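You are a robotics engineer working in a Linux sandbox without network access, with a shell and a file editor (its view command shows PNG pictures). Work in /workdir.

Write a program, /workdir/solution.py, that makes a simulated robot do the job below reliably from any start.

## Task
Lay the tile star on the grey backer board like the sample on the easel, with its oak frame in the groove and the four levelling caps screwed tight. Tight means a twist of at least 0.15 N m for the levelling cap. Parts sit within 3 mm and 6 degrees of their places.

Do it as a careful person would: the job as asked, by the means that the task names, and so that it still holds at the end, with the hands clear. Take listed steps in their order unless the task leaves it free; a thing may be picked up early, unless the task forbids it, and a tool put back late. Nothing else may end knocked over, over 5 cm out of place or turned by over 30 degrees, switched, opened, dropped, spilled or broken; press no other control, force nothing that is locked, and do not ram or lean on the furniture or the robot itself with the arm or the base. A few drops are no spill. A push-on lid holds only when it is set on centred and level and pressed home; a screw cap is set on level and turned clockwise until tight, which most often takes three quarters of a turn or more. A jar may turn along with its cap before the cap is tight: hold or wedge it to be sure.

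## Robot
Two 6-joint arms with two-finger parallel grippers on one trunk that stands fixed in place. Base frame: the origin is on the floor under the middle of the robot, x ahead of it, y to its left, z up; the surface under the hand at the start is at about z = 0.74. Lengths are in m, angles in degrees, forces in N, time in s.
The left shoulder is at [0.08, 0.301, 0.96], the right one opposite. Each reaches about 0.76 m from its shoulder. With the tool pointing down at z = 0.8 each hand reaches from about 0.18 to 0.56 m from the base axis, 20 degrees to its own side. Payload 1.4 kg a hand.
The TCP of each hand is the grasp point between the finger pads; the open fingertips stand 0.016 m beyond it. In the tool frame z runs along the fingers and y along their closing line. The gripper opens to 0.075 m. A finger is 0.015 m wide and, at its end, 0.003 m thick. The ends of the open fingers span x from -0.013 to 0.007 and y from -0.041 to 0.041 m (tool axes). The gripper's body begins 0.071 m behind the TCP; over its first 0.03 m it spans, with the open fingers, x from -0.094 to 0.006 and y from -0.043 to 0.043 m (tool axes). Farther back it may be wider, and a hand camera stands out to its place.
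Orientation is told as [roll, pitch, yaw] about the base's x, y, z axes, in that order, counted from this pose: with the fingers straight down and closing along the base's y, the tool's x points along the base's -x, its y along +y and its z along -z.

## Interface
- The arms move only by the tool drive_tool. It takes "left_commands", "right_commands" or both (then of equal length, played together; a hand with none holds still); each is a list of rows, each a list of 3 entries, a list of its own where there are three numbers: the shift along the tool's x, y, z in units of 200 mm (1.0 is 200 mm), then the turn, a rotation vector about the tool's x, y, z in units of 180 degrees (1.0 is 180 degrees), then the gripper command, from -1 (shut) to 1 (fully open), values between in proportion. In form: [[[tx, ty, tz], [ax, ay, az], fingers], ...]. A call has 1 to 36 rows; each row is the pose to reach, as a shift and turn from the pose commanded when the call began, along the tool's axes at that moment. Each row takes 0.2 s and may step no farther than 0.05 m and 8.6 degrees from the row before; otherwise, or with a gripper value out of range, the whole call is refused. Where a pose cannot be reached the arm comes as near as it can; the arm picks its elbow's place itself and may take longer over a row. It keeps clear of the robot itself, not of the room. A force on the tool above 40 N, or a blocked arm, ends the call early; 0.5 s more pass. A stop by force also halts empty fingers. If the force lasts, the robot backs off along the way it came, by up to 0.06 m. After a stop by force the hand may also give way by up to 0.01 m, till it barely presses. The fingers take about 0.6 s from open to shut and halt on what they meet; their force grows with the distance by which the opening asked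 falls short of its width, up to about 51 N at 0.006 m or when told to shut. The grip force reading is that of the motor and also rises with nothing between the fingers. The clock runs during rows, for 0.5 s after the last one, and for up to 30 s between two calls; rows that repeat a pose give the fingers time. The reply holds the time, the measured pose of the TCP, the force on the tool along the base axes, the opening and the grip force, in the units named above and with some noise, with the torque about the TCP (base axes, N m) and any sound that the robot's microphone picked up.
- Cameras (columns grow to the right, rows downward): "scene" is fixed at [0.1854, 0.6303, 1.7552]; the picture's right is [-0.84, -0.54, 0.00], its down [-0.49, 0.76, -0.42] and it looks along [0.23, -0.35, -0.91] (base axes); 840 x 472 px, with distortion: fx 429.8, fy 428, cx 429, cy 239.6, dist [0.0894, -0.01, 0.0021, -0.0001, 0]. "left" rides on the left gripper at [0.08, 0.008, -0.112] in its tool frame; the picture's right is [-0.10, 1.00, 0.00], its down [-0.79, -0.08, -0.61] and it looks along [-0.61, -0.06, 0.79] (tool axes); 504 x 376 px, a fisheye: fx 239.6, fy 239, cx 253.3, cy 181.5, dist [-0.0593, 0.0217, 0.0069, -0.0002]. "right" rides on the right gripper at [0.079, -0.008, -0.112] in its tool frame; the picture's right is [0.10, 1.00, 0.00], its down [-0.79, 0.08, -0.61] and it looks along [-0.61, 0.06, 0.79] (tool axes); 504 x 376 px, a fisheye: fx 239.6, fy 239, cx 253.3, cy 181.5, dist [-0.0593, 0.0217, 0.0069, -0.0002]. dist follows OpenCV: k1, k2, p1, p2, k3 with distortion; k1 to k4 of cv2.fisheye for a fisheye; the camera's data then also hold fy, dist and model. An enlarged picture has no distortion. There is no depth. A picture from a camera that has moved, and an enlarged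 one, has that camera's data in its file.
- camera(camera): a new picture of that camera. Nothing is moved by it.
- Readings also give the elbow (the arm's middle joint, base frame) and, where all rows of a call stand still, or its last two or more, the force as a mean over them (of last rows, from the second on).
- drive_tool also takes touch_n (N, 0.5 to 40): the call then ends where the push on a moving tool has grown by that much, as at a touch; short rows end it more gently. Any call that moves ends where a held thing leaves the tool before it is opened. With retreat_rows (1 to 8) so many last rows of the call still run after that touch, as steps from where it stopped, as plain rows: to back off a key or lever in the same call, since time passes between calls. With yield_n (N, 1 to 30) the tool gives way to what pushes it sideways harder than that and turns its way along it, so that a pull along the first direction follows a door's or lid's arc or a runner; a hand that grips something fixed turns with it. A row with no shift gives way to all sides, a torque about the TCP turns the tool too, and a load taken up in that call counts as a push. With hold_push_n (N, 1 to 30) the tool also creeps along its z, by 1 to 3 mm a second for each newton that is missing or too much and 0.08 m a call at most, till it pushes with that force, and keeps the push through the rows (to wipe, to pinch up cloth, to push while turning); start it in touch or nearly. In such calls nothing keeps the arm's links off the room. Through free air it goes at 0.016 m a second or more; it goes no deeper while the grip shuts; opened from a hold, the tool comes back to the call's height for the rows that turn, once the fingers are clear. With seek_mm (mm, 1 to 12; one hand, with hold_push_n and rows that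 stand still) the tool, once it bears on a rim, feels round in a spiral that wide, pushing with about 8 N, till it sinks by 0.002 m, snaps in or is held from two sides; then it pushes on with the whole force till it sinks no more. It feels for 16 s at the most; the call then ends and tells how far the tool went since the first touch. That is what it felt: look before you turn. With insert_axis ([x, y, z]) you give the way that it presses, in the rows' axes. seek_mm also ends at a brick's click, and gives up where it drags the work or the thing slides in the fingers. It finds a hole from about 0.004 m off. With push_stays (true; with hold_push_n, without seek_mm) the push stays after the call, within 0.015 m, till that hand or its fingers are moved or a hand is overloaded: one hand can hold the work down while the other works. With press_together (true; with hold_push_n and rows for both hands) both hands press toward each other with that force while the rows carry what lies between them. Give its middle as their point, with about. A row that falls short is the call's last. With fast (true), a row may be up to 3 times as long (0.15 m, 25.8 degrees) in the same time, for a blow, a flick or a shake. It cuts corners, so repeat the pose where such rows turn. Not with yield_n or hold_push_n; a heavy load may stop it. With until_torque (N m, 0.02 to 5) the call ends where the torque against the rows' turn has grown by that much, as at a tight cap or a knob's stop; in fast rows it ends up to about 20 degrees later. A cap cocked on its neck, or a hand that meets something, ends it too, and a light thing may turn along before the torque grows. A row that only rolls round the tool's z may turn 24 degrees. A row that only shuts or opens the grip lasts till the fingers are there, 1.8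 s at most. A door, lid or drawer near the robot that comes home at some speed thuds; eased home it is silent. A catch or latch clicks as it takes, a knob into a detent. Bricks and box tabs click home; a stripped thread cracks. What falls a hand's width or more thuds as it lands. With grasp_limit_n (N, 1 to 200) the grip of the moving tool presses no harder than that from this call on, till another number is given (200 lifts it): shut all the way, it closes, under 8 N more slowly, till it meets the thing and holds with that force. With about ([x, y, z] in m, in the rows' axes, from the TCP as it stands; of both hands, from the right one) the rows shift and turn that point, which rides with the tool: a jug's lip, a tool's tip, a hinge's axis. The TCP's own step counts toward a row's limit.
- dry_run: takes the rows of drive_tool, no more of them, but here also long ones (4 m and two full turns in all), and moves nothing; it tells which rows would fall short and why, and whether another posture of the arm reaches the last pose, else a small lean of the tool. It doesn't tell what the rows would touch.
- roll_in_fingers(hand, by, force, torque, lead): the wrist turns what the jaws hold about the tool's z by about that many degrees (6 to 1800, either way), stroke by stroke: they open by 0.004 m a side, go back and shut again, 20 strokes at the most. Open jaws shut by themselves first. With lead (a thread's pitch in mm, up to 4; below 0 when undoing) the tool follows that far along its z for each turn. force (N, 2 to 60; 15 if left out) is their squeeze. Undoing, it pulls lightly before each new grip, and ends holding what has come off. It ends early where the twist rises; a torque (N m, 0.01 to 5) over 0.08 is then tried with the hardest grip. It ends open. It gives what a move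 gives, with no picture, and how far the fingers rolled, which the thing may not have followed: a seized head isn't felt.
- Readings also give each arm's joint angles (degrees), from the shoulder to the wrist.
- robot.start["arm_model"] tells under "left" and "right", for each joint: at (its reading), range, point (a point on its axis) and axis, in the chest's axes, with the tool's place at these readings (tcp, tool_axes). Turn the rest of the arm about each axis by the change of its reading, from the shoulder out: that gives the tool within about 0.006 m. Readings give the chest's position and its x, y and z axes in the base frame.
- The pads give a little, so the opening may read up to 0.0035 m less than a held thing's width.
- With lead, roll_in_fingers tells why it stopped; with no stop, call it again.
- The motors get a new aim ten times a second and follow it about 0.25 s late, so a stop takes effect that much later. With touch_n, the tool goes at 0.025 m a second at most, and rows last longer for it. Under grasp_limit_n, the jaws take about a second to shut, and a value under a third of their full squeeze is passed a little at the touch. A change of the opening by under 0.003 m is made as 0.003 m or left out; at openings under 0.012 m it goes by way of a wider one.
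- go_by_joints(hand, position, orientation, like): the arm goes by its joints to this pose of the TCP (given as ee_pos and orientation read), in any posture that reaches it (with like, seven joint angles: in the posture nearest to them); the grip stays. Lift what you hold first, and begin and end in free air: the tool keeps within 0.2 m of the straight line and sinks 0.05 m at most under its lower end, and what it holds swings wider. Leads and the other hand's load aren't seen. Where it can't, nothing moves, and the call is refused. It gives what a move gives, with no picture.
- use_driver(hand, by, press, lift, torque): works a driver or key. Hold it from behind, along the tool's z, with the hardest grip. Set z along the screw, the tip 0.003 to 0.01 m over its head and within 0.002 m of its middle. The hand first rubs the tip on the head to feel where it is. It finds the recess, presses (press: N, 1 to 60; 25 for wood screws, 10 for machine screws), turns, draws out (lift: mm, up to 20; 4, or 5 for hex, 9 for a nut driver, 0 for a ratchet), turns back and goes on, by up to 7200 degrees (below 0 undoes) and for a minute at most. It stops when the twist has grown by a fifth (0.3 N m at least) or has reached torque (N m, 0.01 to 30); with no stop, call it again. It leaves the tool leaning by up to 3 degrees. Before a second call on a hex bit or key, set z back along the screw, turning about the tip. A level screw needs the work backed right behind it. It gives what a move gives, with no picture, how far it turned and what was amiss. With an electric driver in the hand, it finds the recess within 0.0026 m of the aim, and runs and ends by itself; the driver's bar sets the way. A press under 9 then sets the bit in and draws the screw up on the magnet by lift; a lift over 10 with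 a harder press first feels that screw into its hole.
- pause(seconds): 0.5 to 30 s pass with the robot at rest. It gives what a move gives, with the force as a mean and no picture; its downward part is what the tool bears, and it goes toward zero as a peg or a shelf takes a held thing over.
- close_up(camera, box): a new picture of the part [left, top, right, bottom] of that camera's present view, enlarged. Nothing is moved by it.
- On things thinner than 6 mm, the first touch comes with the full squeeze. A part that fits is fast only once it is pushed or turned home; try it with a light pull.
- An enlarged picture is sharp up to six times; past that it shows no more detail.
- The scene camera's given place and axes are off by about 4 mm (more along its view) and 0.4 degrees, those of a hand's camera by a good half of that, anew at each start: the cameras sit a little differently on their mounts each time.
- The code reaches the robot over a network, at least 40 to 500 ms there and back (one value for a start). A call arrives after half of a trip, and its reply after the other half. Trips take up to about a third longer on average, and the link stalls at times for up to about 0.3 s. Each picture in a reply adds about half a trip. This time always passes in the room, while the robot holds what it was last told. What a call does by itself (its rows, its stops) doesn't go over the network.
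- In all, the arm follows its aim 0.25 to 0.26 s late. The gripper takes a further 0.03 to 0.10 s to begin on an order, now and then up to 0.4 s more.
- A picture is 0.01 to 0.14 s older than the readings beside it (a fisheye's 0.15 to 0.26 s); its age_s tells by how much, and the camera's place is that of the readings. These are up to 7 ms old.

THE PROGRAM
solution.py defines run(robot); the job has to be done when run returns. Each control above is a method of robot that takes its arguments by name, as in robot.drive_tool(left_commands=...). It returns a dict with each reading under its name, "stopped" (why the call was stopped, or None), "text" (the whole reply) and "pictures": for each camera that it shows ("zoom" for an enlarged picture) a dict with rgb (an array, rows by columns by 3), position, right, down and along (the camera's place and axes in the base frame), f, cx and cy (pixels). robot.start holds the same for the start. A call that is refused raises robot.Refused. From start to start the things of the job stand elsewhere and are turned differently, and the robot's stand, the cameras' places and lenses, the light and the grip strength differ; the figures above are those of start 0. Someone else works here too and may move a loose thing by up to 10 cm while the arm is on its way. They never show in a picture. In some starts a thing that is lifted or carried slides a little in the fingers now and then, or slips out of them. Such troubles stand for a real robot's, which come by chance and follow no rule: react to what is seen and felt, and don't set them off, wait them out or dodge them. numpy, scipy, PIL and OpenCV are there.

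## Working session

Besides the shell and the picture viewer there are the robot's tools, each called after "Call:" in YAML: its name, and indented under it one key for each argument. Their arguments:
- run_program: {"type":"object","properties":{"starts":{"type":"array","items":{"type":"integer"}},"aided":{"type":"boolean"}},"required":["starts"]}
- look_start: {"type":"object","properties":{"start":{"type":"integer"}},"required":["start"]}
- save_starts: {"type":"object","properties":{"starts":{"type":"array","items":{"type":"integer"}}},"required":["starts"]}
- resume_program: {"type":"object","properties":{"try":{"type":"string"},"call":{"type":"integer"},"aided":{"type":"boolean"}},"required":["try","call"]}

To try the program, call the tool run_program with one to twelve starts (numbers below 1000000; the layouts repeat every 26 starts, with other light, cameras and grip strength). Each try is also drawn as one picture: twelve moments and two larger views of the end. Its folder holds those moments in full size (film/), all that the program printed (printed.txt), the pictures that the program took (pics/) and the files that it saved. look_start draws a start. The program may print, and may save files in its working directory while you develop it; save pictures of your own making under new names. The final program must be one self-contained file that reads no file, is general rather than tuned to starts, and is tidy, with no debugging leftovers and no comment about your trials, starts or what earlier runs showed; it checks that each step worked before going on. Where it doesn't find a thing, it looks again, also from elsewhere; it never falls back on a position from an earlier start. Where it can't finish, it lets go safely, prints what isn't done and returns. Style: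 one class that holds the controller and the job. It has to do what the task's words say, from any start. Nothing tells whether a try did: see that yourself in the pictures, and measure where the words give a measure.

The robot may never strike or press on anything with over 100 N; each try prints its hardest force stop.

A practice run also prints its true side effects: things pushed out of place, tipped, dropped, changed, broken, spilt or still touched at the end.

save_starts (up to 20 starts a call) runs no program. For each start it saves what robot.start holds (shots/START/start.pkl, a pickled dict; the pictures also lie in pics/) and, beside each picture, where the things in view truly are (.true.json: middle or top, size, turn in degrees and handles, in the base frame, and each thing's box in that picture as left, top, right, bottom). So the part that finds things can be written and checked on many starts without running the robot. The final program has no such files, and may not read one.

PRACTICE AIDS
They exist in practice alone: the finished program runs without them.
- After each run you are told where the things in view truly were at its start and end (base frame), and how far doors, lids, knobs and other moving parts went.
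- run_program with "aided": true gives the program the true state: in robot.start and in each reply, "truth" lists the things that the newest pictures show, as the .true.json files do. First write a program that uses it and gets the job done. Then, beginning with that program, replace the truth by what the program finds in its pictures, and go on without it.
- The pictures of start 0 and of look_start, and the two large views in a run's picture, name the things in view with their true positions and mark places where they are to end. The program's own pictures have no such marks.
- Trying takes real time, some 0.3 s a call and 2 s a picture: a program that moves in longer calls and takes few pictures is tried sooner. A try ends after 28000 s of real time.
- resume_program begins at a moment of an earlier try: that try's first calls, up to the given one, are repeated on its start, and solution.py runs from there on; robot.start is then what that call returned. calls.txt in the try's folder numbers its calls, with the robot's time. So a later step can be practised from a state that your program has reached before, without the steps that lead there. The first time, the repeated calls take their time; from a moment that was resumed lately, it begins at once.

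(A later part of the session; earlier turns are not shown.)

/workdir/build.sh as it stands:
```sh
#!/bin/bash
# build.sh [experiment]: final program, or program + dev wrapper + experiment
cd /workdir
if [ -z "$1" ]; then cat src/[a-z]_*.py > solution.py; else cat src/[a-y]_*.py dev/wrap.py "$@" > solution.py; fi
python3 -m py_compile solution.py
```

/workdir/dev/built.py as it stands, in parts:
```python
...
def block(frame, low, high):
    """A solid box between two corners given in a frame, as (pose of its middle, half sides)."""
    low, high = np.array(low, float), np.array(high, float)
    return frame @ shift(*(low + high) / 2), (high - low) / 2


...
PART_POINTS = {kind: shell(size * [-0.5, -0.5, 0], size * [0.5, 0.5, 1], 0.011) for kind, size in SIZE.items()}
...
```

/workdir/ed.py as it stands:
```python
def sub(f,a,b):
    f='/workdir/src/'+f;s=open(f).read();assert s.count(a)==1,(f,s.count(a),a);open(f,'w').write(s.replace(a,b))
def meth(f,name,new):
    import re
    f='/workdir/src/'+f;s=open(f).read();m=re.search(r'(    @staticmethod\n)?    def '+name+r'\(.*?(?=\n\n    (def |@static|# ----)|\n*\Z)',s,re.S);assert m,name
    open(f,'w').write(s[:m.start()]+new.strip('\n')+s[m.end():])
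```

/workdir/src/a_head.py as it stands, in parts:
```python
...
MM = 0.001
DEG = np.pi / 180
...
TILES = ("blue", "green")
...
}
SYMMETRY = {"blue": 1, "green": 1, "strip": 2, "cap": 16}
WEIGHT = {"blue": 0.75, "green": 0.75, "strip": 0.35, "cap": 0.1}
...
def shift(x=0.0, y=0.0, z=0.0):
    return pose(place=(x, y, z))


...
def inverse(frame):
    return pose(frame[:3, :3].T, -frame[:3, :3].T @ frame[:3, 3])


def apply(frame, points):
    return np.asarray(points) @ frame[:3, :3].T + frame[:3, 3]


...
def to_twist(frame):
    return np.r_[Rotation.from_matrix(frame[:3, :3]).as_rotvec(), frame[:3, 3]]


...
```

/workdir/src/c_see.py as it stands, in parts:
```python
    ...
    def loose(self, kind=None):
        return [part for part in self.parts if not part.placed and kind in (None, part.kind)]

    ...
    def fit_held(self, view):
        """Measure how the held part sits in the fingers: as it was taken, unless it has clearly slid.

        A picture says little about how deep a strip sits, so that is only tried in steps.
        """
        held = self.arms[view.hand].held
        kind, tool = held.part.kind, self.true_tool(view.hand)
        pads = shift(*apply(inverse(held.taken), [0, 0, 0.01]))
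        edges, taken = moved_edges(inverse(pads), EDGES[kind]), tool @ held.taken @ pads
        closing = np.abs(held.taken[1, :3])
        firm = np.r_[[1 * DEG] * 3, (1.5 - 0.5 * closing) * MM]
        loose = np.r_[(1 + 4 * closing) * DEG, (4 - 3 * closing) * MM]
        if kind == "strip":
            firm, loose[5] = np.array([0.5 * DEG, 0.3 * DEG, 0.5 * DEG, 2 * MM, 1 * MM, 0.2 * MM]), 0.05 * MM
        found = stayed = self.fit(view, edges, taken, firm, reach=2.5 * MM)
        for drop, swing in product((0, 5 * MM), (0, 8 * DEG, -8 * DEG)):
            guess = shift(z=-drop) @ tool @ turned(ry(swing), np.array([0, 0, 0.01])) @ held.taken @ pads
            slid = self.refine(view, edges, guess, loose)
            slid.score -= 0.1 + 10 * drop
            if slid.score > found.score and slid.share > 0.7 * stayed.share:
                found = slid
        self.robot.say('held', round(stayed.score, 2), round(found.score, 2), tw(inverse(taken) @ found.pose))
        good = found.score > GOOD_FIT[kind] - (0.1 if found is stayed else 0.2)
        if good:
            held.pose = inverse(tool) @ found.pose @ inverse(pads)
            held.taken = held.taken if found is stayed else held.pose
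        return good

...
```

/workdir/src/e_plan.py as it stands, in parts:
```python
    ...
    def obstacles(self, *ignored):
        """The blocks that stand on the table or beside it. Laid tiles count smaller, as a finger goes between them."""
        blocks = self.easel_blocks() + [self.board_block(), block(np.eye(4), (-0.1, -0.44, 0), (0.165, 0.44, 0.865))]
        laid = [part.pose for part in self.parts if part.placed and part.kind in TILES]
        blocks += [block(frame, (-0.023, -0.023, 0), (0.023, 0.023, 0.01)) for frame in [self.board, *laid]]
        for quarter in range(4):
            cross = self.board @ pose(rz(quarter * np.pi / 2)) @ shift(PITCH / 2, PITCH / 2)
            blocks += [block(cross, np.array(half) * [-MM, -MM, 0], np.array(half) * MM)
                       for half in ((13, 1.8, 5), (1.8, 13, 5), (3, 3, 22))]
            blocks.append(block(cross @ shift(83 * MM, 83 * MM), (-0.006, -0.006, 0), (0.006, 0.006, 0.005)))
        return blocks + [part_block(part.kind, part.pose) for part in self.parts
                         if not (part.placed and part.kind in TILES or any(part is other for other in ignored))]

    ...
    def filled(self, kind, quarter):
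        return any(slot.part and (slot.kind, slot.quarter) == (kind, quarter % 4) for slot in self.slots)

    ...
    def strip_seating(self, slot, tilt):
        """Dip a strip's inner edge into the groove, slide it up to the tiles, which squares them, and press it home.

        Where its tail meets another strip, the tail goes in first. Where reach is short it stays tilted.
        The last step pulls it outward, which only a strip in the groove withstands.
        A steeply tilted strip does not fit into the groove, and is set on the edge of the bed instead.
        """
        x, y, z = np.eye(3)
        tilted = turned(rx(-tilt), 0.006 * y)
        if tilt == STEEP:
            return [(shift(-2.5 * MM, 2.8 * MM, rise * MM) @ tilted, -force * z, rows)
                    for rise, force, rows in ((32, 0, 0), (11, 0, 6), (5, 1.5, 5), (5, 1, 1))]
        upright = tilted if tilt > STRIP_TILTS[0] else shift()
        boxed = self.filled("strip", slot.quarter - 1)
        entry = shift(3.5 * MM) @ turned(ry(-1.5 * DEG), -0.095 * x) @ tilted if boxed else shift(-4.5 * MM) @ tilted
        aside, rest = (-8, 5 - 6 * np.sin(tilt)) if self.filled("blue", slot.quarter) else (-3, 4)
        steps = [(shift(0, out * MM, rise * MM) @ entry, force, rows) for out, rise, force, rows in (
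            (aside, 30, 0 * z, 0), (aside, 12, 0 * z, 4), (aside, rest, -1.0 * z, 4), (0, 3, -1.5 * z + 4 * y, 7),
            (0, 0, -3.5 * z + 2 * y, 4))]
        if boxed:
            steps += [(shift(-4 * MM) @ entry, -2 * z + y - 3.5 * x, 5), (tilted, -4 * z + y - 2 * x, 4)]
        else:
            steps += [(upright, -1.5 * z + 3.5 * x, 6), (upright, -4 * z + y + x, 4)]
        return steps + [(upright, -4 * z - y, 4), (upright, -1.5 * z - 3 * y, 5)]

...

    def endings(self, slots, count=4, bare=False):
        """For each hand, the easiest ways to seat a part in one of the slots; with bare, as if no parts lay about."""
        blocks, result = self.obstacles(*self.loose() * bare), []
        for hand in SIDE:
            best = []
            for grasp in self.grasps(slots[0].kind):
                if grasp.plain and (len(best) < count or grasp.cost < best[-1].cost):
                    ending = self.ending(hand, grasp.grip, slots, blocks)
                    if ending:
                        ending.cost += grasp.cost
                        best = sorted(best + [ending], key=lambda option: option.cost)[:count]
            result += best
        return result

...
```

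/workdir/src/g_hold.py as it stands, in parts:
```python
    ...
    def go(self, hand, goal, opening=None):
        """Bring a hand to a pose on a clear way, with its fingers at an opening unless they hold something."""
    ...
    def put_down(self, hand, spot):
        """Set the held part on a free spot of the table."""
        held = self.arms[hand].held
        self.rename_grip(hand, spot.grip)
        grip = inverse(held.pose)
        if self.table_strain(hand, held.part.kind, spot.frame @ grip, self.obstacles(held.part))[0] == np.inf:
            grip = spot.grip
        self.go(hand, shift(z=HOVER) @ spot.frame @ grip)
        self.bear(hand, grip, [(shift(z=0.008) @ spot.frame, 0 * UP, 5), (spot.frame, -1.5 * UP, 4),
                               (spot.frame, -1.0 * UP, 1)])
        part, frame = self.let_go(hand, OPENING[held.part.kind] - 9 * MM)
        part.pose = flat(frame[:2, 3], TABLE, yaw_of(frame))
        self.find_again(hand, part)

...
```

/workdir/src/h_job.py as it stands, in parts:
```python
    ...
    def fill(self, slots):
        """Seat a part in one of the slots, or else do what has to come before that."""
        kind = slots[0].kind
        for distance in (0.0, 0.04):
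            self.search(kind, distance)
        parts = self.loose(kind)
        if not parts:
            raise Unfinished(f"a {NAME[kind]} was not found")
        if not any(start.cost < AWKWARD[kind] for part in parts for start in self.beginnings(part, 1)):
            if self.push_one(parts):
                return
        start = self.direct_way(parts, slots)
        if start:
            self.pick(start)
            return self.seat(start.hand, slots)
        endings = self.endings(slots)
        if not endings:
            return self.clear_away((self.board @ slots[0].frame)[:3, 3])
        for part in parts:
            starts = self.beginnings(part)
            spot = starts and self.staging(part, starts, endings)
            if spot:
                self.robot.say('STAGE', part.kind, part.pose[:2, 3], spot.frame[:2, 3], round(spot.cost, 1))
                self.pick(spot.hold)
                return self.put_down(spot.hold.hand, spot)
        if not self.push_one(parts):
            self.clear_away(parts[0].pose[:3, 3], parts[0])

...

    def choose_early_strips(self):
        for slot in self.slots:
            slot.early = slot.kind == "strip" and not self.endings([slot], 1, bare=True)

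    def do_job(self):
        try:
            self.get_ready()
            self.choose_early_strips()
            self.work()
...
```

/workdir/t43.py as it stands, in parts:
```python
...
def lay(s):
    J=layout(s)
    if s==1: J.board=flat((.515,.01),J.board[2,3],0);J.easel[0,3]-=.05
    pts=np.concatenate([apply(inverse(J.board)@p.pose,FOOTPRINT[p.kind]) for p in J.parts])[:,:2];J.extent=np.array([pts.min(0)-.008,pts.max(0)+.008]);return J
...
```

```bash
cd /workdir && cat dev/all.py dev/wrap.py rb.sh rs.sh ed.py t28.py t43.py t41.py && cat dev/off.py && cat sv.py sp.py && ls runs | tail -20
```

```text
def main(rb):
    TileStar(rb).do_job()


# ======== dev wrapper ========
import sys, pickle, time, traceback, copy
class Log:
    def __init__(s,robot): s.r=robot;s.L=[];s.Refused=robot.Refused;s.start=robot.start;s.add('start',{},robot.start);s.base=0;s.C={};s.S=[];s.T=[]
    def add(s,n,k,r):
        d={a:b for a,b in r.items() if a not in('pictures',)}
        d['pictures']={c:{a:b for a,b in p.items() if a!='rgb'} for c,p in r.get('pictures',{}).items()}
        s.L.append((n,k,d))
    def __getattr__(s,n):
        def f(**k):
            r=getattr(s.r,n)(**k);s.add(n,k,r);return r
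        return f
    def say(s,*a): s.T.append(' '.join(map(str,(s.ncalls(),*a))))
    def peek(s,J,h,F,t): J.look(h,[150,40,355,245]);s.say('peek',t,max((apply(inverse(F)@J.true_tool(h),[0.006,k*J.arms[h].opening/2,TIP])/MM for k in(1,-1)),key=lambda p:p[1]),J.arms[h].opening,round(J.ease(h,J.true_tool(h))/MM))
    def note(s,**k): s.L.append(('note',k,{}))
    def ncalls(s): return s.base+sum(n not in('note','start') for n,_,_ in s.L)
    def state(s,J): return pickle.dumps({k:([] if k=='sightings' else v) for k,v in J.__dict__.items() if k not in('robot','last') and not callable(v)})
    def keep(s,J,tag=''): s.C[s.ncalls()]=(tag,s.state(J))
    def restore(s,run,call):
        J=TileStar.__new__(TileStar);J.__dict__.update(pickle.loads(pickle.load(open(f'/workdir/runs/{run}/keep.pkl','rb'))[call][1]));J.robot=s;s.base=call;return J
    def save(s): open('say.txt','w').write('\n'.join(s.T)+'\n');pickle.dump(s.L,open('log.pkl','wb'));pickle.dump(s.C,open('keep.pkl','wb'));pickle.dump(s.S,open('snaps.pkl','wb'))
_look=TileStar.look
def _logged_look(J,hand,box=WIDE_VIEW,margin=11):
    v=_look(J,hand,box,margin);rb=J.robot;rb.S.append((rb.ncalls(),sys._getframe(1+(margin!=11)).f_code.co_name,hand,dict(rb.L[-1][2]['pictures']['zoom'],margin=margin),rb.state(J)));return v
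TileStar.look=_logged_look
_follow=TileStar.follow
def _logged_follow(J,hand,path,grips=None,springs=None,**k):
    a=J.arms[hand];q0=a.q;c0=arm_joints(hand,a.aim)[0];r=_follow(J,hand,path,grips,springs,**k)
    if not springs and a.in_sync: J.robot.note(tag='follow',hand=hand,q0=q0,c0=c0,path=np.array(path),cmd=arm_joints(hand,a.aim)[0],q=a.q,held=a.held and a.held.part.kind)
    if r['stopped'] and 'torque grew' not in r['stopped'] or 'out of reach' in r['text']: J.robot.say('STOP',r['stopped'],[l[:150] for l in r['text'].split('\n') if 'reach' in l])
    if 'sound' in r['text'] or 'crack' in r['text']: J.robot.say('SOUND',[l for l in r['text'].split('\n') if 'sound' in l or 'crack' in l])
    return r
TileStar.follow=_logged_follow
np.set_printoptions(precision=2,suppress=True,linewidth=200)
def tw(T): return (to_twist(T)[[3,4,5,0,1,2]]/[MM,MM,MM,DEG,DEG,DEG]).round(1)
def run(robot):
    global print
    rb=Log(robot);print=lambda *a:(rb.say('!!',*a),sys.stdout.write(' '.join(map(str,(rb.ncalls(),*a)))+'\n'))
    try: main(rb)
    finally: rb.save()
#!/bin/bash
# rb.sh run call [steps]: build a resume program
cd /workdir; echo "RUN,CALL,STEPS='$1',$2,${3:-0}" > dev/resarg.py; ./build.sh dev/resarg.py dev/res.py; python3 -c "
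import pickle;print(sorted(pickle.load(open('runs/$1/keep.pkl','rb'))))"
#!/bin/bash
# rs.sh run [from]: short digest of say.txt
grep -v -E "^[0-9]+ (seen|down|held|board) " /workdir/runs/$1/say.txt | awk -v f=${2:-0} '$1>=f' | sed -E 's/ [bgsc][0-3]:[0-9.]+\/[0-9.]+\/[0-9.]+( |$)/ /g; s/ [bgsc][0-3]:[0-9.]+\/[0-9.]+\/[0-9.]+( |$)/ /g' | cut -c1-330 | awk '/SEAT|CLEAR|STAGE|DRAG|INSPECT|!!|STOP|SOUND/{printf "\n%s",$0;next}{$1="";printf " |%s",$0}'; echo
def sub(f,a,b):
    f='/workdir/src/'+f;s=open(f).read();assert s.count(a)==1,(f,s.count(a),a);open(f,'w').write(s.replace(a,b))
def meth(f,name,new):
    import re
    f='/workdir/src/'+f;s=open(f).read();m=re.search(r'(    @staticmethod\n)?    def '+name+r'\(.*?(?=\n\n    (def |@static|# ----)|\n*\Z)',s,re.S);assert m,name
    open(f,'w').write(s[:m.start()]+new.strip('\n')+s[m.end():])
# offline planner run on the true layouts
from dev.off import *
from multiprocessing import Pool
def f(s):
    J=layout(s);out=[];t0=time.time()
    if s==1: J.board=flat((.515,.01),J.board[2,3],0);J.easel[0,3]-=.05
    pts=np.concatenate([apply(inverse(J.board)@p.pose,FOOTPRINT[p.kind]) for p in J.parts])[:,:2];J.extent=np.array([pts.min(0)-.008,pts.max(0)+.008])
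    J.robot.say=lambda *a:out.append(f'{a[0]}-{a[1]}'+(f'({a[2].round(2)}>{a[3].round(2)} {a[4][0]} {int(a[5])} {a[-2]},{a[-1]})' if a[0]=='DRAG' else ''))
    def pick(st): J.cur=st
    def put(h,sp): J.cur.part.pose=sp.frame
    def drag(w): w.part.pose=w.move@w.part.pose
    def seat(h,slots):
        e=J.ending(h,J.cur.grip,slots,J.obstacles(J.cur.part));p=J.cur.part;e.slot.part=p;p.placed=True;p.pose=J.board@e.slot.frame
        out.append(f'{p.kind[0]}{e.slot.quarter}'+(f'/{e.tilt/DEG:.0f}' if e.tilt>.1 else '')+(f'[{e.cost:.0f}]' if e.cost>3 else ''))
    def tighten(sl):
        sw=J.sweeps(sl);sl.tight=True
        if not sw or min(sw,key=lambda o:o.cost).span<80*DEG: out.append('SWEEP?')
    J.pick,J.put_down,J.push,J.seat,J.tighten=pick,put,drag,seat,tighten;J.inspect=lambda:setattr(J,'inspected',True)
    J.choose_early_strips()
    try:
        for k in range(32):
            if not J.step(): break
        else: out.append('LOOP')
    except Unfinished as e: out.append('FAIL '+str(e))
    return f"{s} x{J.board[0,3]*1e3:.0f} {time.time()-t0:.0f}s "+' '.join(out)
with Pool(2) as P:
    for r in P.imap(f,[int(a) for a in sys.argv[1:]] or range(26)): print(r,flush=True)
from dev.off import *
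def lay(s):
    J=layout(s)
    if s==1: J.board=flat((.515,.01),J.board[2,3],0);J.easel[0,3]-=.05
    pts=np.concatenate([apply(inverse(J.board)@p.pose,FOOTPRINT[p.kind]) for p in J.parts])[:,:2];J.extent=np.array([pts.min(0)-.008,pts.max(0)+.008]);return J
if __name__=='__main__':
  ims=[]
  for s in (1,2,4,5,7,13,14,19,21,22):
    J=lay(s);ex=[]
    for p in J.parts:
        x,y=p.pose[:2,3];r=np.hypot(x-.06,abs(y)-.3)
        if r>.6 and not J.beginnings(p,1):
            b=np.arctan2(y-.3*np.sign(y),x-.06);print(s,p.kind,(x,y),'r %.3f'%r,'yaw-bearing %.0f'%(((yaw_of(p.pose)-b)/DEG+90)%180-90));ex.append([[x,y],[x-.06,y]])
    ims.append(topview(J,str(s),sc=300,extra=ex)[:150])
  ims+=[ims[0]*0]*(-len(ims)%3);cv2.imwrite('v/a.png',np.vstack([np.hstack(ims[k:k+3]) for k in range(0,len(ims),3)]))
from dev.off import *
def rest(run,call):
    C=pickle.load(open(f'/workdir/runs/{run}/keep.pkl','rb'));J=TileStar.__new__(TileStar);J.__dict__.update(pickle.loads(C[call][1]));J.robot=SimpleNamespace(say=lambda *a:None);return J
if __name__=='__main__':
  for run,call in (('034_start1',98),('034_start7',98)):
    J=rest(run,call);p=J.loose('blue')[0];w=J.dragging(p);g=shift(z=0.02)@p.pose@w.grip;h=w.hand
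    B=J.obstacles();print(run,h,'goal',g[:3,3],'clr shut',J.clearance(h,g,0,B),'open',J.clearance(h,g,J.arms[h].opening,B),J.arms[h].opening,'start',J.clearance(h,J.true_tool(h),J.arms[h].opening,B),J.ease(h,g))
  J=rest('034_start3',235);print(J.doubts,[ (p.kind,p.pose[:3,3]) for p in J.loose('strip')]);h='right';print(J.true_tool(h),J.arms[h].opening,J.clearance(h,J.true_tool(h),J.arms[h].opening,J.obstacles()),J.ease(h,J.true_tool(h)))
# offline helpers: build the class from src and feed it logged pictures
import sys,glob,os,pickle,json,time
sys.path.insert(0,'/workdir')
from sheet import sheet
_src=''.join(open(f).read() for f in sorted(glob.glob('/workdir/src/[a-y]_*.py')))
open('/workdir/dev/built.py','w').write(_src+'\ndef tw(T): return (to_twist(T)[[3,4,5,0,1,2]]/[MM,MM,MM,DEG,DEG,DEG]).round(1)\n')
from dev.built import *
np.set_printoptions(precision=4,suppress=True,linewidth=200)
def load(run):
    run=(glob.glob(f'/workdir/runs/{run}') or sorted(glob.glob(f'/workdir/runs/{run}*')))[0]
    L=pickle.load(open(run+'/log.pkl','rb'))
    fs=[f for f in sorted(glob.glob(run+'/pics/*.png'),key=lambda f:int(f.split('/')[-1].split('_')[0])) if '/000_' not in f]
    k=0
    for n,a,r in L[1:]:
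        for c,p in r.get('pictures',{}).items():
            p['file']=fs[k];k+=1
    return L
class Fake:
    def __init__(s,L): s.start=L[0][2];s.next=None
    def say(s,*a): s.said=a
    def keep(s,*a): pass
    Refused=KeyError
    def close_up(s,**k):
        p=dict(s.next);p['rgb']=cv2.imread(p['file'])[:,:,::-1].copy();return {'pictures':{'zoom':p}}
def views(run):
    L=load(run);rb=Fake(L);J=TileStar(rb);V=[]
    for n,a,r in L[1:]:
        for h in SIDE:
            if h+'_ee_pos' in r: J.note_joints(h,arm_joints(h,J.tool_reading(r,h))[0]);J.arms[h].opening=r[h+'_opening']
        if n=='close_up' and a['camera'] in SIDE:
            rb.next=r['pictures']['zoom'];v=J.look(a['camera']);v.file=rb.next['file'];V.append(v)
    return J,V
def truth(s):
    T={}
    for f in glob.glob(f'/workdir/shots/{s%26}/pics/*.true.json'):
        for t in json.load(open(f))['things']: T[tuple(t['centre'])]=t
    return [({'b':'blue','g':'green','o':'strip','l':'cap'}[t['name'][0]],np.array(t['centre']),t['yaw']) for t in T.values()]
def draw(J,v,items,mask=True):
    im=np.clip(v.rgb*1.15,0,255).astype(np.uint8)[:,:,::-1].copy()
    if mask: im[cv2.morphologyEx(v.free,cv2.MORPH_GRADIENT,np.ones((2,2),np.uint8))>0]=(255,128,0)
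    for E,T,txt in items:
        X=apply(inverse(J.camera_of(v))@T,E[:,0]);u=J.project(v,X)
        for p in u[X[:,2]>.02]: cv2.circle(im,tuple(np.round(np.clip(p,-999,999)*8).astype(int).tolist()),8,(0,255,255),-1,cv2.LINE_AA,3)
        cv2.putText(im,txt,tuple(np.clip(u.mean(0),5,470).astype(int).tolist()),0,0.5,(255,0,255),1)
    return im
def tagged(run):
    J,V=views(run);L=load(run);tags=[a['tag'] for n,a,r in L if n=='note' and 'tag' in a]
    for v,t in zip(V,tags): v.tag=t
    return J,V
def recal(J,V):
    for v in V:
        if v.tag=='board0':
            f=J.spot_board(v)
            if J.board is None: J.board=pose(rz(yaw_of(f.pose)),[*f.pose[:2,3],0.757])
            J.add_sighting(v,f);J.calibrate(5)
        if v.tag=='board':
            f=J.fit(v,EDGES['board'],J.board,[2*DEG]*3+[8*MM]*3,reach=10*MM)
            if f.score>0.7: J.add_sighting(v,f);J.calibrate()
        if v.tag=='finger': J.fit_fingers(v)
        if v.tag=='easel' and J.easel is None: J.easel=J.spot_easel(v).pose
def dataset():
    D=pickle.load(open('/workdir/v/D.pkl','rb'))
    for J,V in D.values():
        for v in V: v.rgb=v.rgb.astype(np.float32)
    return D

def snaps(run):
    run=f'/workdir/runs/{run}';S=pickle.load(open(run+'/snaps.pkl','rb'))
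    fs=sorted(glob.glob(run+'/pics/*zoom.png'),key=lambda f:int(f.split('/')[-1].split('_')[0]))[-len(S):]
    def get(k):
        n,fn,hand,p,st=S[k];J=TileStar.__new__(TileStar);J.__dict__.update(pickle.loads(st));J.robot=Fake([(0,0,0)]);J.robot.next=dict(p,file=fs[k]);v=J.look(hand,margin=p.get('margin',11));v.file=fs[k];v.call=n;v.fn=fn;return J,v
    return get,[(s[0],s[1]) for s in S]
def grid(ims,cols=3,w=420,name='v/a.png'):
    ims=[cv2.resize(im,(w,w),interpolation=cv2.INTER_AREA) for im in ims];ims+=[ims[0]*0]*(-len(ims)%cols)
    cv2.imwrite('/workdir/'+name,np.vstack([np.hstack(ims[k:k+cols]) for k in range(0,len(ims),cols)]))
def layout(s):
    J=TileStar(Fake([(0,0,pickle.load(open(f'/workdir/shots/{s}/start.pkl','rb')))]));(x,y),T=pickle.load(open('/workdir/v/layouts.pkl','rb'))[s]
    x,y={1:(.565,.01),8:(.465,-.04)}.get(s,(x,y));J.board=flat((x,y),TABLE+BED_HEIGHT,0);J.easel=pose(ry(-60*DEG),(x+.282,y,.7565+.141))
    for a in J.arms.values(): a.error[:]=0;a.error[BASE]=[.006,0,0]
    J.parts=[SimpleNamespace(kind=k,number=i,cleared=0,placed=False,pose=flat(c,TABLE,yaw*DEG+{'blue':np.pi/2}.get(k,0))) for i,(k,c,yaw) in enumerate(T)]
    return J
def topview(J,title='',sc=420,extra=()):
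    im=np.full((int(.75*sc),int(1.3*sc),3),235,np.uint8);px=lambda P:np.c_[(.65-P[:,1])*sc,(.92-P[:,0])*sc].astype(np.int32)
    def box(b,col): F,h=b;cv2.fillConvexPoly(im,cv2.convexHull(px(apply(F,np.array(list(product((-1,1),repeat=3)))*h))),col)
    for b in J.easel_blocks()[::-1]: box(b,(150,190,210) if b[0][2,3]<.8 else (200,215,225))
    box(J.board_block(),(160,160,160))
    for p in J.parts:
        box(part_block(p.kind,p.pose),{'blue':(200,60,0),'green':(0,150,0),'strip':(0,80,140),'cap':(0,0,220)}[p.kind])
    for P in extra: cv2.polylines(im,[px(np.array(P))],False,(255,0,255),1)
    for y in(.3,-.3): cv2.circle(im,tuple(px(np.array([[.06,y]]))[0].tolist()),int(.69*sc),(0,0,0))
    cv2.putText(im,title,(5,20),0,.6,(0,0,0));cv2.rectangle(im,(0,0),im.shape[1::-1],(0,0,0));return im
# sv.py run call... : pictures of looks at these calls, with the model overlaid
from dev.off import *
run=sys.argv[1];get,idx=snaps(run);ims=[]
for c in sys.argv[2:]:
    k=min(range(len(idx)),key=lambda k:abs(idx[k][0]-int(c)));J,v=get(k);items=[]
    h=J.arms[v.hand].held
    if h: items.append((EDGES[h.part.kind],J.true_tool(v.hand)@h.pose,''))
    if os.environ.get('M'):
        items+=[(EDGES['board'],J.board,'')]+[(EDGES[p.kind],p.pose,'') for p in J.parts if not(h and p is h.part)]
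    im=draw(J,v,items,mask=False);cv2.putText(im,f'{v.call} {v.fn}',(5,25),0,.8,(0,255,0),2);ims.append(im)
grid(ims,cols=int(os.environ.get('C',3)),w=int(os.environ.get('W',400)))
# sp.py run first count [cols] [w]: raw pictures of a run (by order), as a grid
from dev.off import *
fs=sorted(glob.glob(f'/workdir/runs/{sys.argv[1]}/pics/*zoom.png'),key=lambda f:int(f.split('/')[-1].split('_')[0]));a=int(sys.argv[2]);fs=fs[a:][:int(sys.argv[3])];ims=[]
for f in fs:
    im=cv2.imread(f);im=np.clip(im*(120/max(np.median(im),30)),0,255).astype(np.uint8);cv2.putText(im,f.split('/')[-1].split('_')[0],(5,35),0,1.2,(0,255,0),2);ims.append(im)
grid(ims,int(sys.argv[4]) if len(sys.argv)>4 else 4,int(sys.argv[5]) if len(sys.argv)>5 else 300)
028_start17
028_start6
029_start11
029_start6
030_start6
031_start6
032_start11
033_start6
034_start0
034_start1
034_start2
034_start3
034_start6
034_start7
035_start2
036_start1
036_start13
036_start14
036_start19
036_start7
```

```bash
cd /workdir && cp -r src src_bak2 && cat > /tmp/p1.py <<'EOF'
from ed import *
sub('e_plan.py','''        aside, rest = (-8, 5 - 6 * np.sin(tilt)) if self.filled("blue", slot.quarter) else (-3, 4)
        steps = [(shift(0, out * MM, rise * MM) @ entry, force, rows) for out, rise, force, rows in (
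            (aside, 30, 0 * z, 0), (aside, 12, 0 * z, 4), (aside, rest, -1.0 * z, 4), (0, 3, -1.5 * z + 4 * y, 7),
            (0, 0, -3.5 * z + 2 * y, 4))]''','''        steps = [(shift(0, out * MM, rise * MM) @ entry, force, rows) for out, rise, force, rows in (
            (-8, 30, 0 * z, 0), (-8, 12, 0 * z, 4), (-8, 5 - 6 * np.sin(tilt), -1.0 * z, 4),
            (0, 3, -1.5 * z + 4 * y, 7), (0, 0, -3.5 * z + 2 * y, 4))]''')
sub('e_plan.py','''    def endings(self, slots, count=4, bare=False):
        """For each hand, the easiest ways to seat a part in one of the slots; with bare, as if no parts lay about."""
        blocks, result = self.obstacles(*self.loose() * bare), []
''','''    def endings(self, slots, blocks, count=4):
        """For each hand, the easiest ways to seat a part in one of the slots."""
        result = []
''')
sub('h_job.py','endings = self.endings(slots)','endings = self.endings(slots, self.obstacles())')
meth('h_job.py','choose_early_strips','''
    def choose_early_strips(self):
        """Mark the strips that would be hard to reach over the tiles."""
        blocks = self.obstacles(*self.loose())
        blocks += [block(self.board @ slot.frame, *LAID_TILE) for slot in self.slots if slot.kind in TILES]
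        for slot in self.slots:
            slot.early = slot.kind == "strip" and not any(way.cost < 4 for way in self.endings([slot], blocks, 1))
''')
sub('e_plan.py','''blocks += [block(frame, (-0.023, -0.023, 0), (0.023, 0.023, 0.01)) for frame in [self.board, *laid]]''','''blocks += [block(frame, *LAID_TILE) for frame in [self.board, *laid]]''')
sub('a_head.py','''SYMMETRY = {''','''LAID_TILE = np.array([(-23, -23, 0), (23, 23, 10)]) * MM
SYMMETRY = {''')
sub('c_see.py','''            if slid.score > found.score and slid.share > 0.7 * stayed.share:''','''            little = np.linalg.norm(to_twist(inverse(taken) @ slid.pose)[:3]) < 13 * DEG
            if little and slid.score > found.score and slid.share > 0.7 * stayed.share:''')
sub('g_hold.py','''            grip = spot.grip
        self.go(hand''','''            lowest = apply(spot.grip @ held.pose, PART_POINTS[held.part.kind])[:, 2].min()
            grip = shift(z=-lowest) @ spot.grip
        self.go(hand''')
EOF
python3 /tmp/p1.py 2>&1 || PYTHONPATH=. python3 /tmp/p1.py; cat > t50.py <<'EOF'
from t43 import *
for s in range(26):
    J=lay(s);blocks = J.obstacles(*J.loose())
    blocks += [block(J.board @ slot.frame, *LAID_TILE) for slot in J.slots if slot.kind in TILES]
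    print(s,J.board[:2,3],[round(min([w.cost for w in J.endings([sl],blocks,1)],default=99),1) for sl in J.slots if sl.kind=='strip'])
EOF
OMP_NUM_THREADS=1 python3 t50.py
```

```text
0 [0.465 0.06 ] [np.float64(2.1), np.float64(1.6), np.float64(1.6), np.float64(2.3)]
1 [0.515 0.01 ] [np.float64(4.3), np.float64(1.6), np.float64(1.6), np.float64(2.4)]
2 [ 0.465 -0.09 ] [np.float64(2.9), np.float64(1.6), np.float64(1.6), np.float64(2.3)]
3 [ 0.465 -0.04 ] [np.float64(2.7), np.float64(1.6), np.float64(1.6), np.float64(2.3)]
4 [ 0.565 -0.09 ] [99, np.float64(1.9), np.float64(1.6), np.float64(2.4)]
5 [ 0.565 -0.04 ] [99, np.float64(1.8), np.float64(1.6), np.float64(2.4)]
6 [0.565 0.01 ] [99, np.float64(1.7), np.float64(1.7), np.float64(2.5)]
7 [ 0.515 -0.04 ] [np.float64(5.6), np.float64(1.6), np.float64(1.6), np.float64(2.3)]
8 [ 0.465 -0.04 ] [np.float64(2.7), np.float64(1.6), np.float64(1.6), np.float64(2.3)]
9 [0.515 0.01 ] [np.float64(4.3), np.float64(1.6), np.float64(1.6), np.float64(2.4)]
10 [ 0.515 -0.04 ] [np.float64(5.6), np.float64(1.6), np.float64(1.6), np.float64(2.3)]
11 [ 0.565 -0.04 ] [99, np.float64(1.8), np.float64(1.6), np.float64(2.4)]
12 [ 0.465 -0.04 ] [np.float64(2.7), np.float64(1.6), np.float64(1.6), np.float64(2.3)]
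13 [0.515 0.01 ] [np.float64(4.3), np.float64(1.6), np.float64(1.6), np.float64(2.4)]
14 [ 0.515 -0.09 ] [np.float64(9.8), np.float64(1.7), np.float64(1.6), np.float64(2.3)]
15 [ 0.465 -0.09 ] [np.float64(2.9), np.float64(1.6), np.float64(1.6), np.float64(2.3)]
16 [0.515 0.01 ] [np.float64(4.3), np.float64(1.6), np.float64(1.6), np.float64(2.4)]
17 [0.565 0.01 ] [99, np.float64(1.7), np.float64(1.7), np.float64(2.5)]
18 [ 0.465 -0.04 ] [np.float64(2.7), np.float64(1.6), np.float64(1.6), np.float64(2.3)]
19 [0.415 0.06 ] [np.float64(1.7), np.float64(1.6), np.float64(1.6), np.float64(2.3)]
20 [0.465 0.01 ] [np.float64(2.3), np.float64(1.6), np.float64(1.6), np.float64(2.3)]
21 [ 0.465 -0.09 ] [np.float64(2.9), np.float64(1.6), np.float64(1.6), np.float64(2.3)]
22 [0.465 0.01 ] [np.float64(2.3), np.float64(1.6), np.float64(1.6), np.float64(2.3)]
23 [ 0.465 -0.09 ] [np.float64(2.9), np.float64(1.6), np.float64(1.6), np.float64(2.3)]
24 [0.515 0.01 ] [np.float64(4.3), np.float64(1.6), np.float64(1.6), np.float64(2.4)]
25 [ 0.465 -0.04 ] [np.float64(2.7), np.float64(1.6), np.float64(1.6), np.float64(2.3)]
```

```bash
cd /workdir && sed -i 's/way.cost < 4 for way in self.endings/way.cost < 3.7 for way in self.endings/' src/h_job.py && grep -n "3.7 for" src/h_job.py && ./build.sh dev/all.py && python3 -m py_compile solution.py
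```

```text
127:            slot.early = slot.kind == "strip" and not any(way.cost < 3.7 for way in self.endings([slot], blocks, 1))
```

Call:
run_program:
  starts: [7,13,9,10]

```text
start 7: the program ran to its end; ended at 1143 s after 423 calls; force stops 0; side effects: none; picture: runs/037_start7/film.png
truly, at the start (base frame, m): blue and white tile middle [0.35, -0.082, 0.745], turned -136.0 degrees; green and white tile middle [0.397, -0.346, 0.745], turned -36.0 degrees; oak frame strip middle [0.753, 0.233, 0.752], turned -84.0 degrees; blue and white tile middle [0.366, 0.274, 0.745], turned -153.0 degrees; green and white tile middle [0.471, -0.228, 0.745], turned -161.0 degrees; oak frame strip middle [0.554, -0.277, 0.752], turned -77.0 degrees; blue and white tile middle [0.669, -0.073, 0.745], turned -89.0 degrees; green and white tile middle [0.325, -0.197, 0.745], turned 101.0 degrees; oak frame strip middle [0.621, 0.246, 0.752], turned -86.0 degrees; blue and white tile middle [0.455, 0.455, 0.745], turned -45.0 degrees; green and white tile middle [0.583, -0.488, 0.745], turned -65.0 degrees; oak frame strip middle [0.705, -0.304, 0.752], turned 118.0 degrees; levelling cap middle [0.498, 0.336, 0.751], turned 116.0 degrees; levelling cap middle [0.398, -0.422, 0.751], turned -95.0 degrees; levelling cap middle [0.523, 0.12, 0.751], turned -159.0 degrees; levelling cap middle [0.479, -0.378, 0.751], turned -90.0 degrees
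truly, at the end (base frame, m): blue and white tile middle [0.515, -0.101, 0.761], turned -180.0 degrees; green and white tile middle [0.452, 0.02, 0.761], turned 90.0 degrees; oak frame strip middle [0.405, 0.191, 0.752], turned 30.0 degrees; blue and white tile middle [0.452, -0.04, 0.761], turned 90.0 degrees; green and white tile middle [0.577, -0.101, 0.761], turned -90.0 degrees; oak frame strip middle [0.611, -0.033, 0.763], turned 90.0 degrees; blue and white tile middle [0.577, -0.041, 0.761], turned -90.0 degrees; green and white tile middle [0.452, -0.1, 0.761], turned 177.0 degrees; oak frame strip middle [0.694, 0.281, 0.746], turned -70.0 degrees; blue and white tile middle [0.516, 0.023, 0.761], turned 0.0 degrees; green and white tile middle [0.577, 0.026, 0.761], turned 1.0 degrees; oak frame strip middle [0.522, -0.136, 0.763], turned -180.0 degrees; levelling cap middle [0.498, 0.336, 0.751], turned 116.0 degrees; levelling cap middle [0.398, -0.422, 0.751], turned -95.0 degrees; levelling cap middle [0.523, 0.12, 0.751], turned -159.0 degrees; levelling cap middle [0.479, -0.378, 0.751], turned -90.0 degrees
99 Setback: a part slipped out of the fingers
139 Setback: the part does not go home
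245 Setback: a part slipped out of the fingers
271 Setback: the part does not go home
296 Setback: the part has slid too far in the fingers
324 Setback: the part does not go home
356 A frame strip is not in its place
388 Setback: a part is not where it was
396 Setback: the fingers did not get hold
414 Setback: a part is not where it was
422 Setback: a part is not where it was
422 Not finished: too much went wrong

start 13: the program ran to its end; ended at 1398 s after 601 calls; force stops 0; side effects: none; picture: runs/037_start13/film.png
truly, at the start (base frame, m): blue and white tile middle [0.361, -0.174, 0.745], turned 2.0 degrees; green and white tile middle [0.5, -0.267, 0.745], turned -87.0 degrees; oak frame strip middle [0.581, 0.25, 0.752], turned 91.0 degrees; blue and white tile middle [0.467, 0.331, 0.745], turned -106.0 degrees; green and white tile middle [0.492, -0.512, 0.745], turned 9.0 degrees; oak frame strip middle [0.555, -0.26, 0.752], turned -90.0 degrees; blue and white tile middle [0.57, 0.432, 0.745], turned -105.0 degrees; green and white tile middle [0.691, -0.221, 0.745], turned 17.0 degrees; oak frame strip middle [0.638, 0.232, 0.752], turned -96.0 degrees; blue and white tile middle [0.354, 0.095, 0.745], turned 169.0 degrees; green and white tile middle [0.345, -0.046, 0.745], turned -73.0 degrees; oak frame strip middle [0.596, -0.359, 0.752], turned -95.0 degrees; levelling cap middle [0.347, 0.197, 0.751], turned 4.0 degrees; levelling cap middle [0.476, -0.148, 0.751], turned 24.0 degrees; levelling cap middle [0.758, 0.182, 0.751], turned 63.0 degrees; levelling cap middle [0.426, -0.403, 0.751], turned 68.0 degrees
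truly, at the end (base frame, m): blue and white tile middle [0.516, 0.071, 0.761], turned 0.0 degrees; green and white tile middle [0.454, -0.051, 0.761], turned 180.0 degrees; oak frame strip middle [0.419, 0.003, 0.763], turned 90.0 degrees; blue and white tile middle [0.515, -0.051, 0.761], turned 180.0 degrees; green and white tile middle [0.454, 0.071, 0.761], turned 90.0 degrees; oak frame strip middle [0.611, 0.017, 0.763], turned -90.0 degrees; blue and white tile middle [0.577, 0.009, 0.761], turned -91.0 degrees; green and white tile middle [0.576, 0.071, 0.761], turned 0.0 degrees; oak frame strip middle [0.51, 0.106, 0.763], turned 0.0 degrees; blue and white tile middle [0.454, 0.01, 0.761], turned 90.0 degrees; green and white tile middle [0.575, -0.051, 0.761], turned -90.0 degrees; oak frame strip middle [0.522, -0.086, 0.763], turned 0.0 degrees; levelling cap middle [0.545, 0.04, 0.777], turned -58.0 degrees; levelling cap middle [0.485, -0.021, 0.777], turned -56.0 degrees; levelling cap middle [0.485, 0.04, 0.777], turned -36.0 degrees; levelling cap middle [0.545, -0.021, 0.777], turned 164.0 degrees
228 Setback: a part is not where it was

start 9: the program ran to its end; ended at 1533 s after 575 calls; force stops 0; side effects: none; picture: runs/037_start9/film.png
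truly, at the start (base frame, m): blue and white tile middle [0.342, -0.082, 0.745], turned -153.0 degrees; green and white tile middle [0.319, -0.187, 0.745], turned -168.0 degrees; oak frame strip middle [0.483, 0.508, 0.752], turned -88.0 degrees; blue and white tile middle [0.386, 0.362, 0.745], turned -10.0 degrees; green and white tile middle [0.446, -0.248, 0.745], turned 69.0 degrees; oak frame strip middle [0.589, -0.297, 0.752], turned 55.0 degrees; blue and white tile middle [0.391, 0.173, 0.745], turned -139.0 degrees; green and white tile middle [0.468, -0.154, 0.745], turned 110.0 degrees; oak frame strip middle [0.642, 0.157, 0.752], turned 180.0 degrees; blue and white tile middle [0.34, 0.02, 0.745], turned -163.0 degrees; green and white tile middle [0.534, -0.511, 0.745], turned 131.0 degrees; oak frame strip middle [0.716, -0.219, 0.752], turned -74.0 degrees; levelling cap middle [0.366, 0.275, 0.751], turned -163.0 degrees; levelling cap middle [0.345, -0.484, 0.751], turned -77.0 degrees; levelling cap middle [0.341, 0.454, 0.751], turned 67.0 degrees; levelling cap middle [0.469, -0.361, 0.751], turned -154.0 degrees
truly, at the end (base frame, m): blue and white tile middle [0.515, -0.051, 0.761], turned 180.0 degrees; green and white tile middle [0.454, -0.051, 0.761], turned 180.0 degrees; oak frame strip middle [0.611, 0.016, 0.763], turned 90.0 degrees; blue and white tile middle [0.515, 0.071, 0.761], turned 0.0 degrees; green and white tile middle [0.455, 0.071, 0.761], turned 89.0 degrees; oak frame strip middle [0.522, -0.086, 0.763], turned 0.0 degrees; blue and white tile middle [0.576, 0.01, 0.761], turned -90.0 degrees; green and white tile middle [0.576, 0.071, 0.761], turned 0.0 degrees; oak frame strip middle [0.419, 0.003, 0.763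], turned 90.0 degrees; blue and white tile middle [0.454, 0.01, 0.761], turned 90.0 degrees; green and white tile middle [0.575, -0.051, 0.761], turned -90.0 degrees; oak frame strip middle [0.51, 0.106, 0.763], turned -180.0 degrees; levelling cap middle [0.485, 0.04, 0.777], turned -172.0 degrees; levelling cap middle [0.485, -0.02, 0.777], turned -99.0 degrees; levelling cap middle [0.545, 0.04, 0.777], turned -30.0 degrees; levelling cap middle [0.545, -0.02, 0.777], turned -168.0 degrees

start 10: the program ran to its end; ended at 1567 s after 660 calls; force stops 0; side effects: none; picture: runs/037_start10/film.png
truly, at the start (base frame, m): blue and white tile middle [0.502, 0.404, 0.745], turned -6.0 degrees; green and white tile middle [0.421, -0.406, 0.745], turned 173.0 degrees; oak frame strip middle [0.569, 0.245, 0.752], turned -87.0 degrees; blue and white tile middle [0.369, 0.384, 0.745], turned 67.0 degrees; green and white tile middle [0.357, -0.221, 0.745], turned 10.0 degrees; oak frame strip middle [0.535, -0.341, 0.752], turned 90.0 degrees; blue and white tile middle [0.464, 0.14, 0.745], turned 83.0 degrees; green and white tile middle [0.506, -0.538, 0.745], turned 45.0 degrees; oak frame strip middle [0.631, 0.273, 0.752], turned -89.0 degrees; blue and white tile middle [0.696, 0.18, 0.745], turned -82.0 degrees; green and white tile middle [0.47, -0.32, 0.745], turned 107.0 degrees; oak frame strip middle [0.771, -0.261, 0.752], turned -26.0 degrees; levelling cap middle [0.365, 0.137, 0.751], turned 145.0 degrees; levelling cap middle [0.675, -0.356, 0.751], turned 147.0 degrees; levelling cap middle [0.381, 0.239, 0.751], turned 171.0 degrees; levelling cap middle [0.462, -0.213, 0.751], turned 160.0 degrees
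truly, at the end (base frame, m): blue and white tile middle [0.515, -0.101, 0.761], turned -180.0 degrees; green and white tile middle [0.576, -0.101, 0.761], turned -90.0 degrees; oak frame strip middle [0.419, -0.047, 0.763], turned -90.0 degrees; blue and white tile middle [0.515, 0.021, 0.761], turned 0.0 degrees; green and white tile middle [0.454, -0.101, 0.761], turned -180.0 degrees; oak frame strip middle [0.611, -0.033, 0.763], turned -90.0 degrees; blue and white tile middle [0.454, -0.041, 0.761], turned 90.0 degrees; green and white tile middle [0.576, 0.021, 0.761], turned 0.0 degrees; oak frame strip middle [0.51, 0.056, 0.763], turned 0.0 degrees; blue and white tile middle [0.577, -0.04, 0.761], turned -90.0 degrees; green and white tile middle [0.454, 0.021, 0.761], turned 90.0 degrees; oak frame strip middle [0.522, -0.136, 0.763], turned 0.0 degrees; levelling cap middle [0.545, -0.01, 0.777], turned 112.0 degrees; levelling cap middle [0.484, -0.071, 0.777], turned 148.0 degrees; levelling cap middle [0.485, -0.01, 0.777], turned -1.0 degrees; levelling cap middle [0.545, -0.071, 0.777], turned 171.0 degrees
112 Setback: a part slipped out of the fingers
211 Setback: a part slipped out of the fingers
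485 Setback: the part does not go home
```

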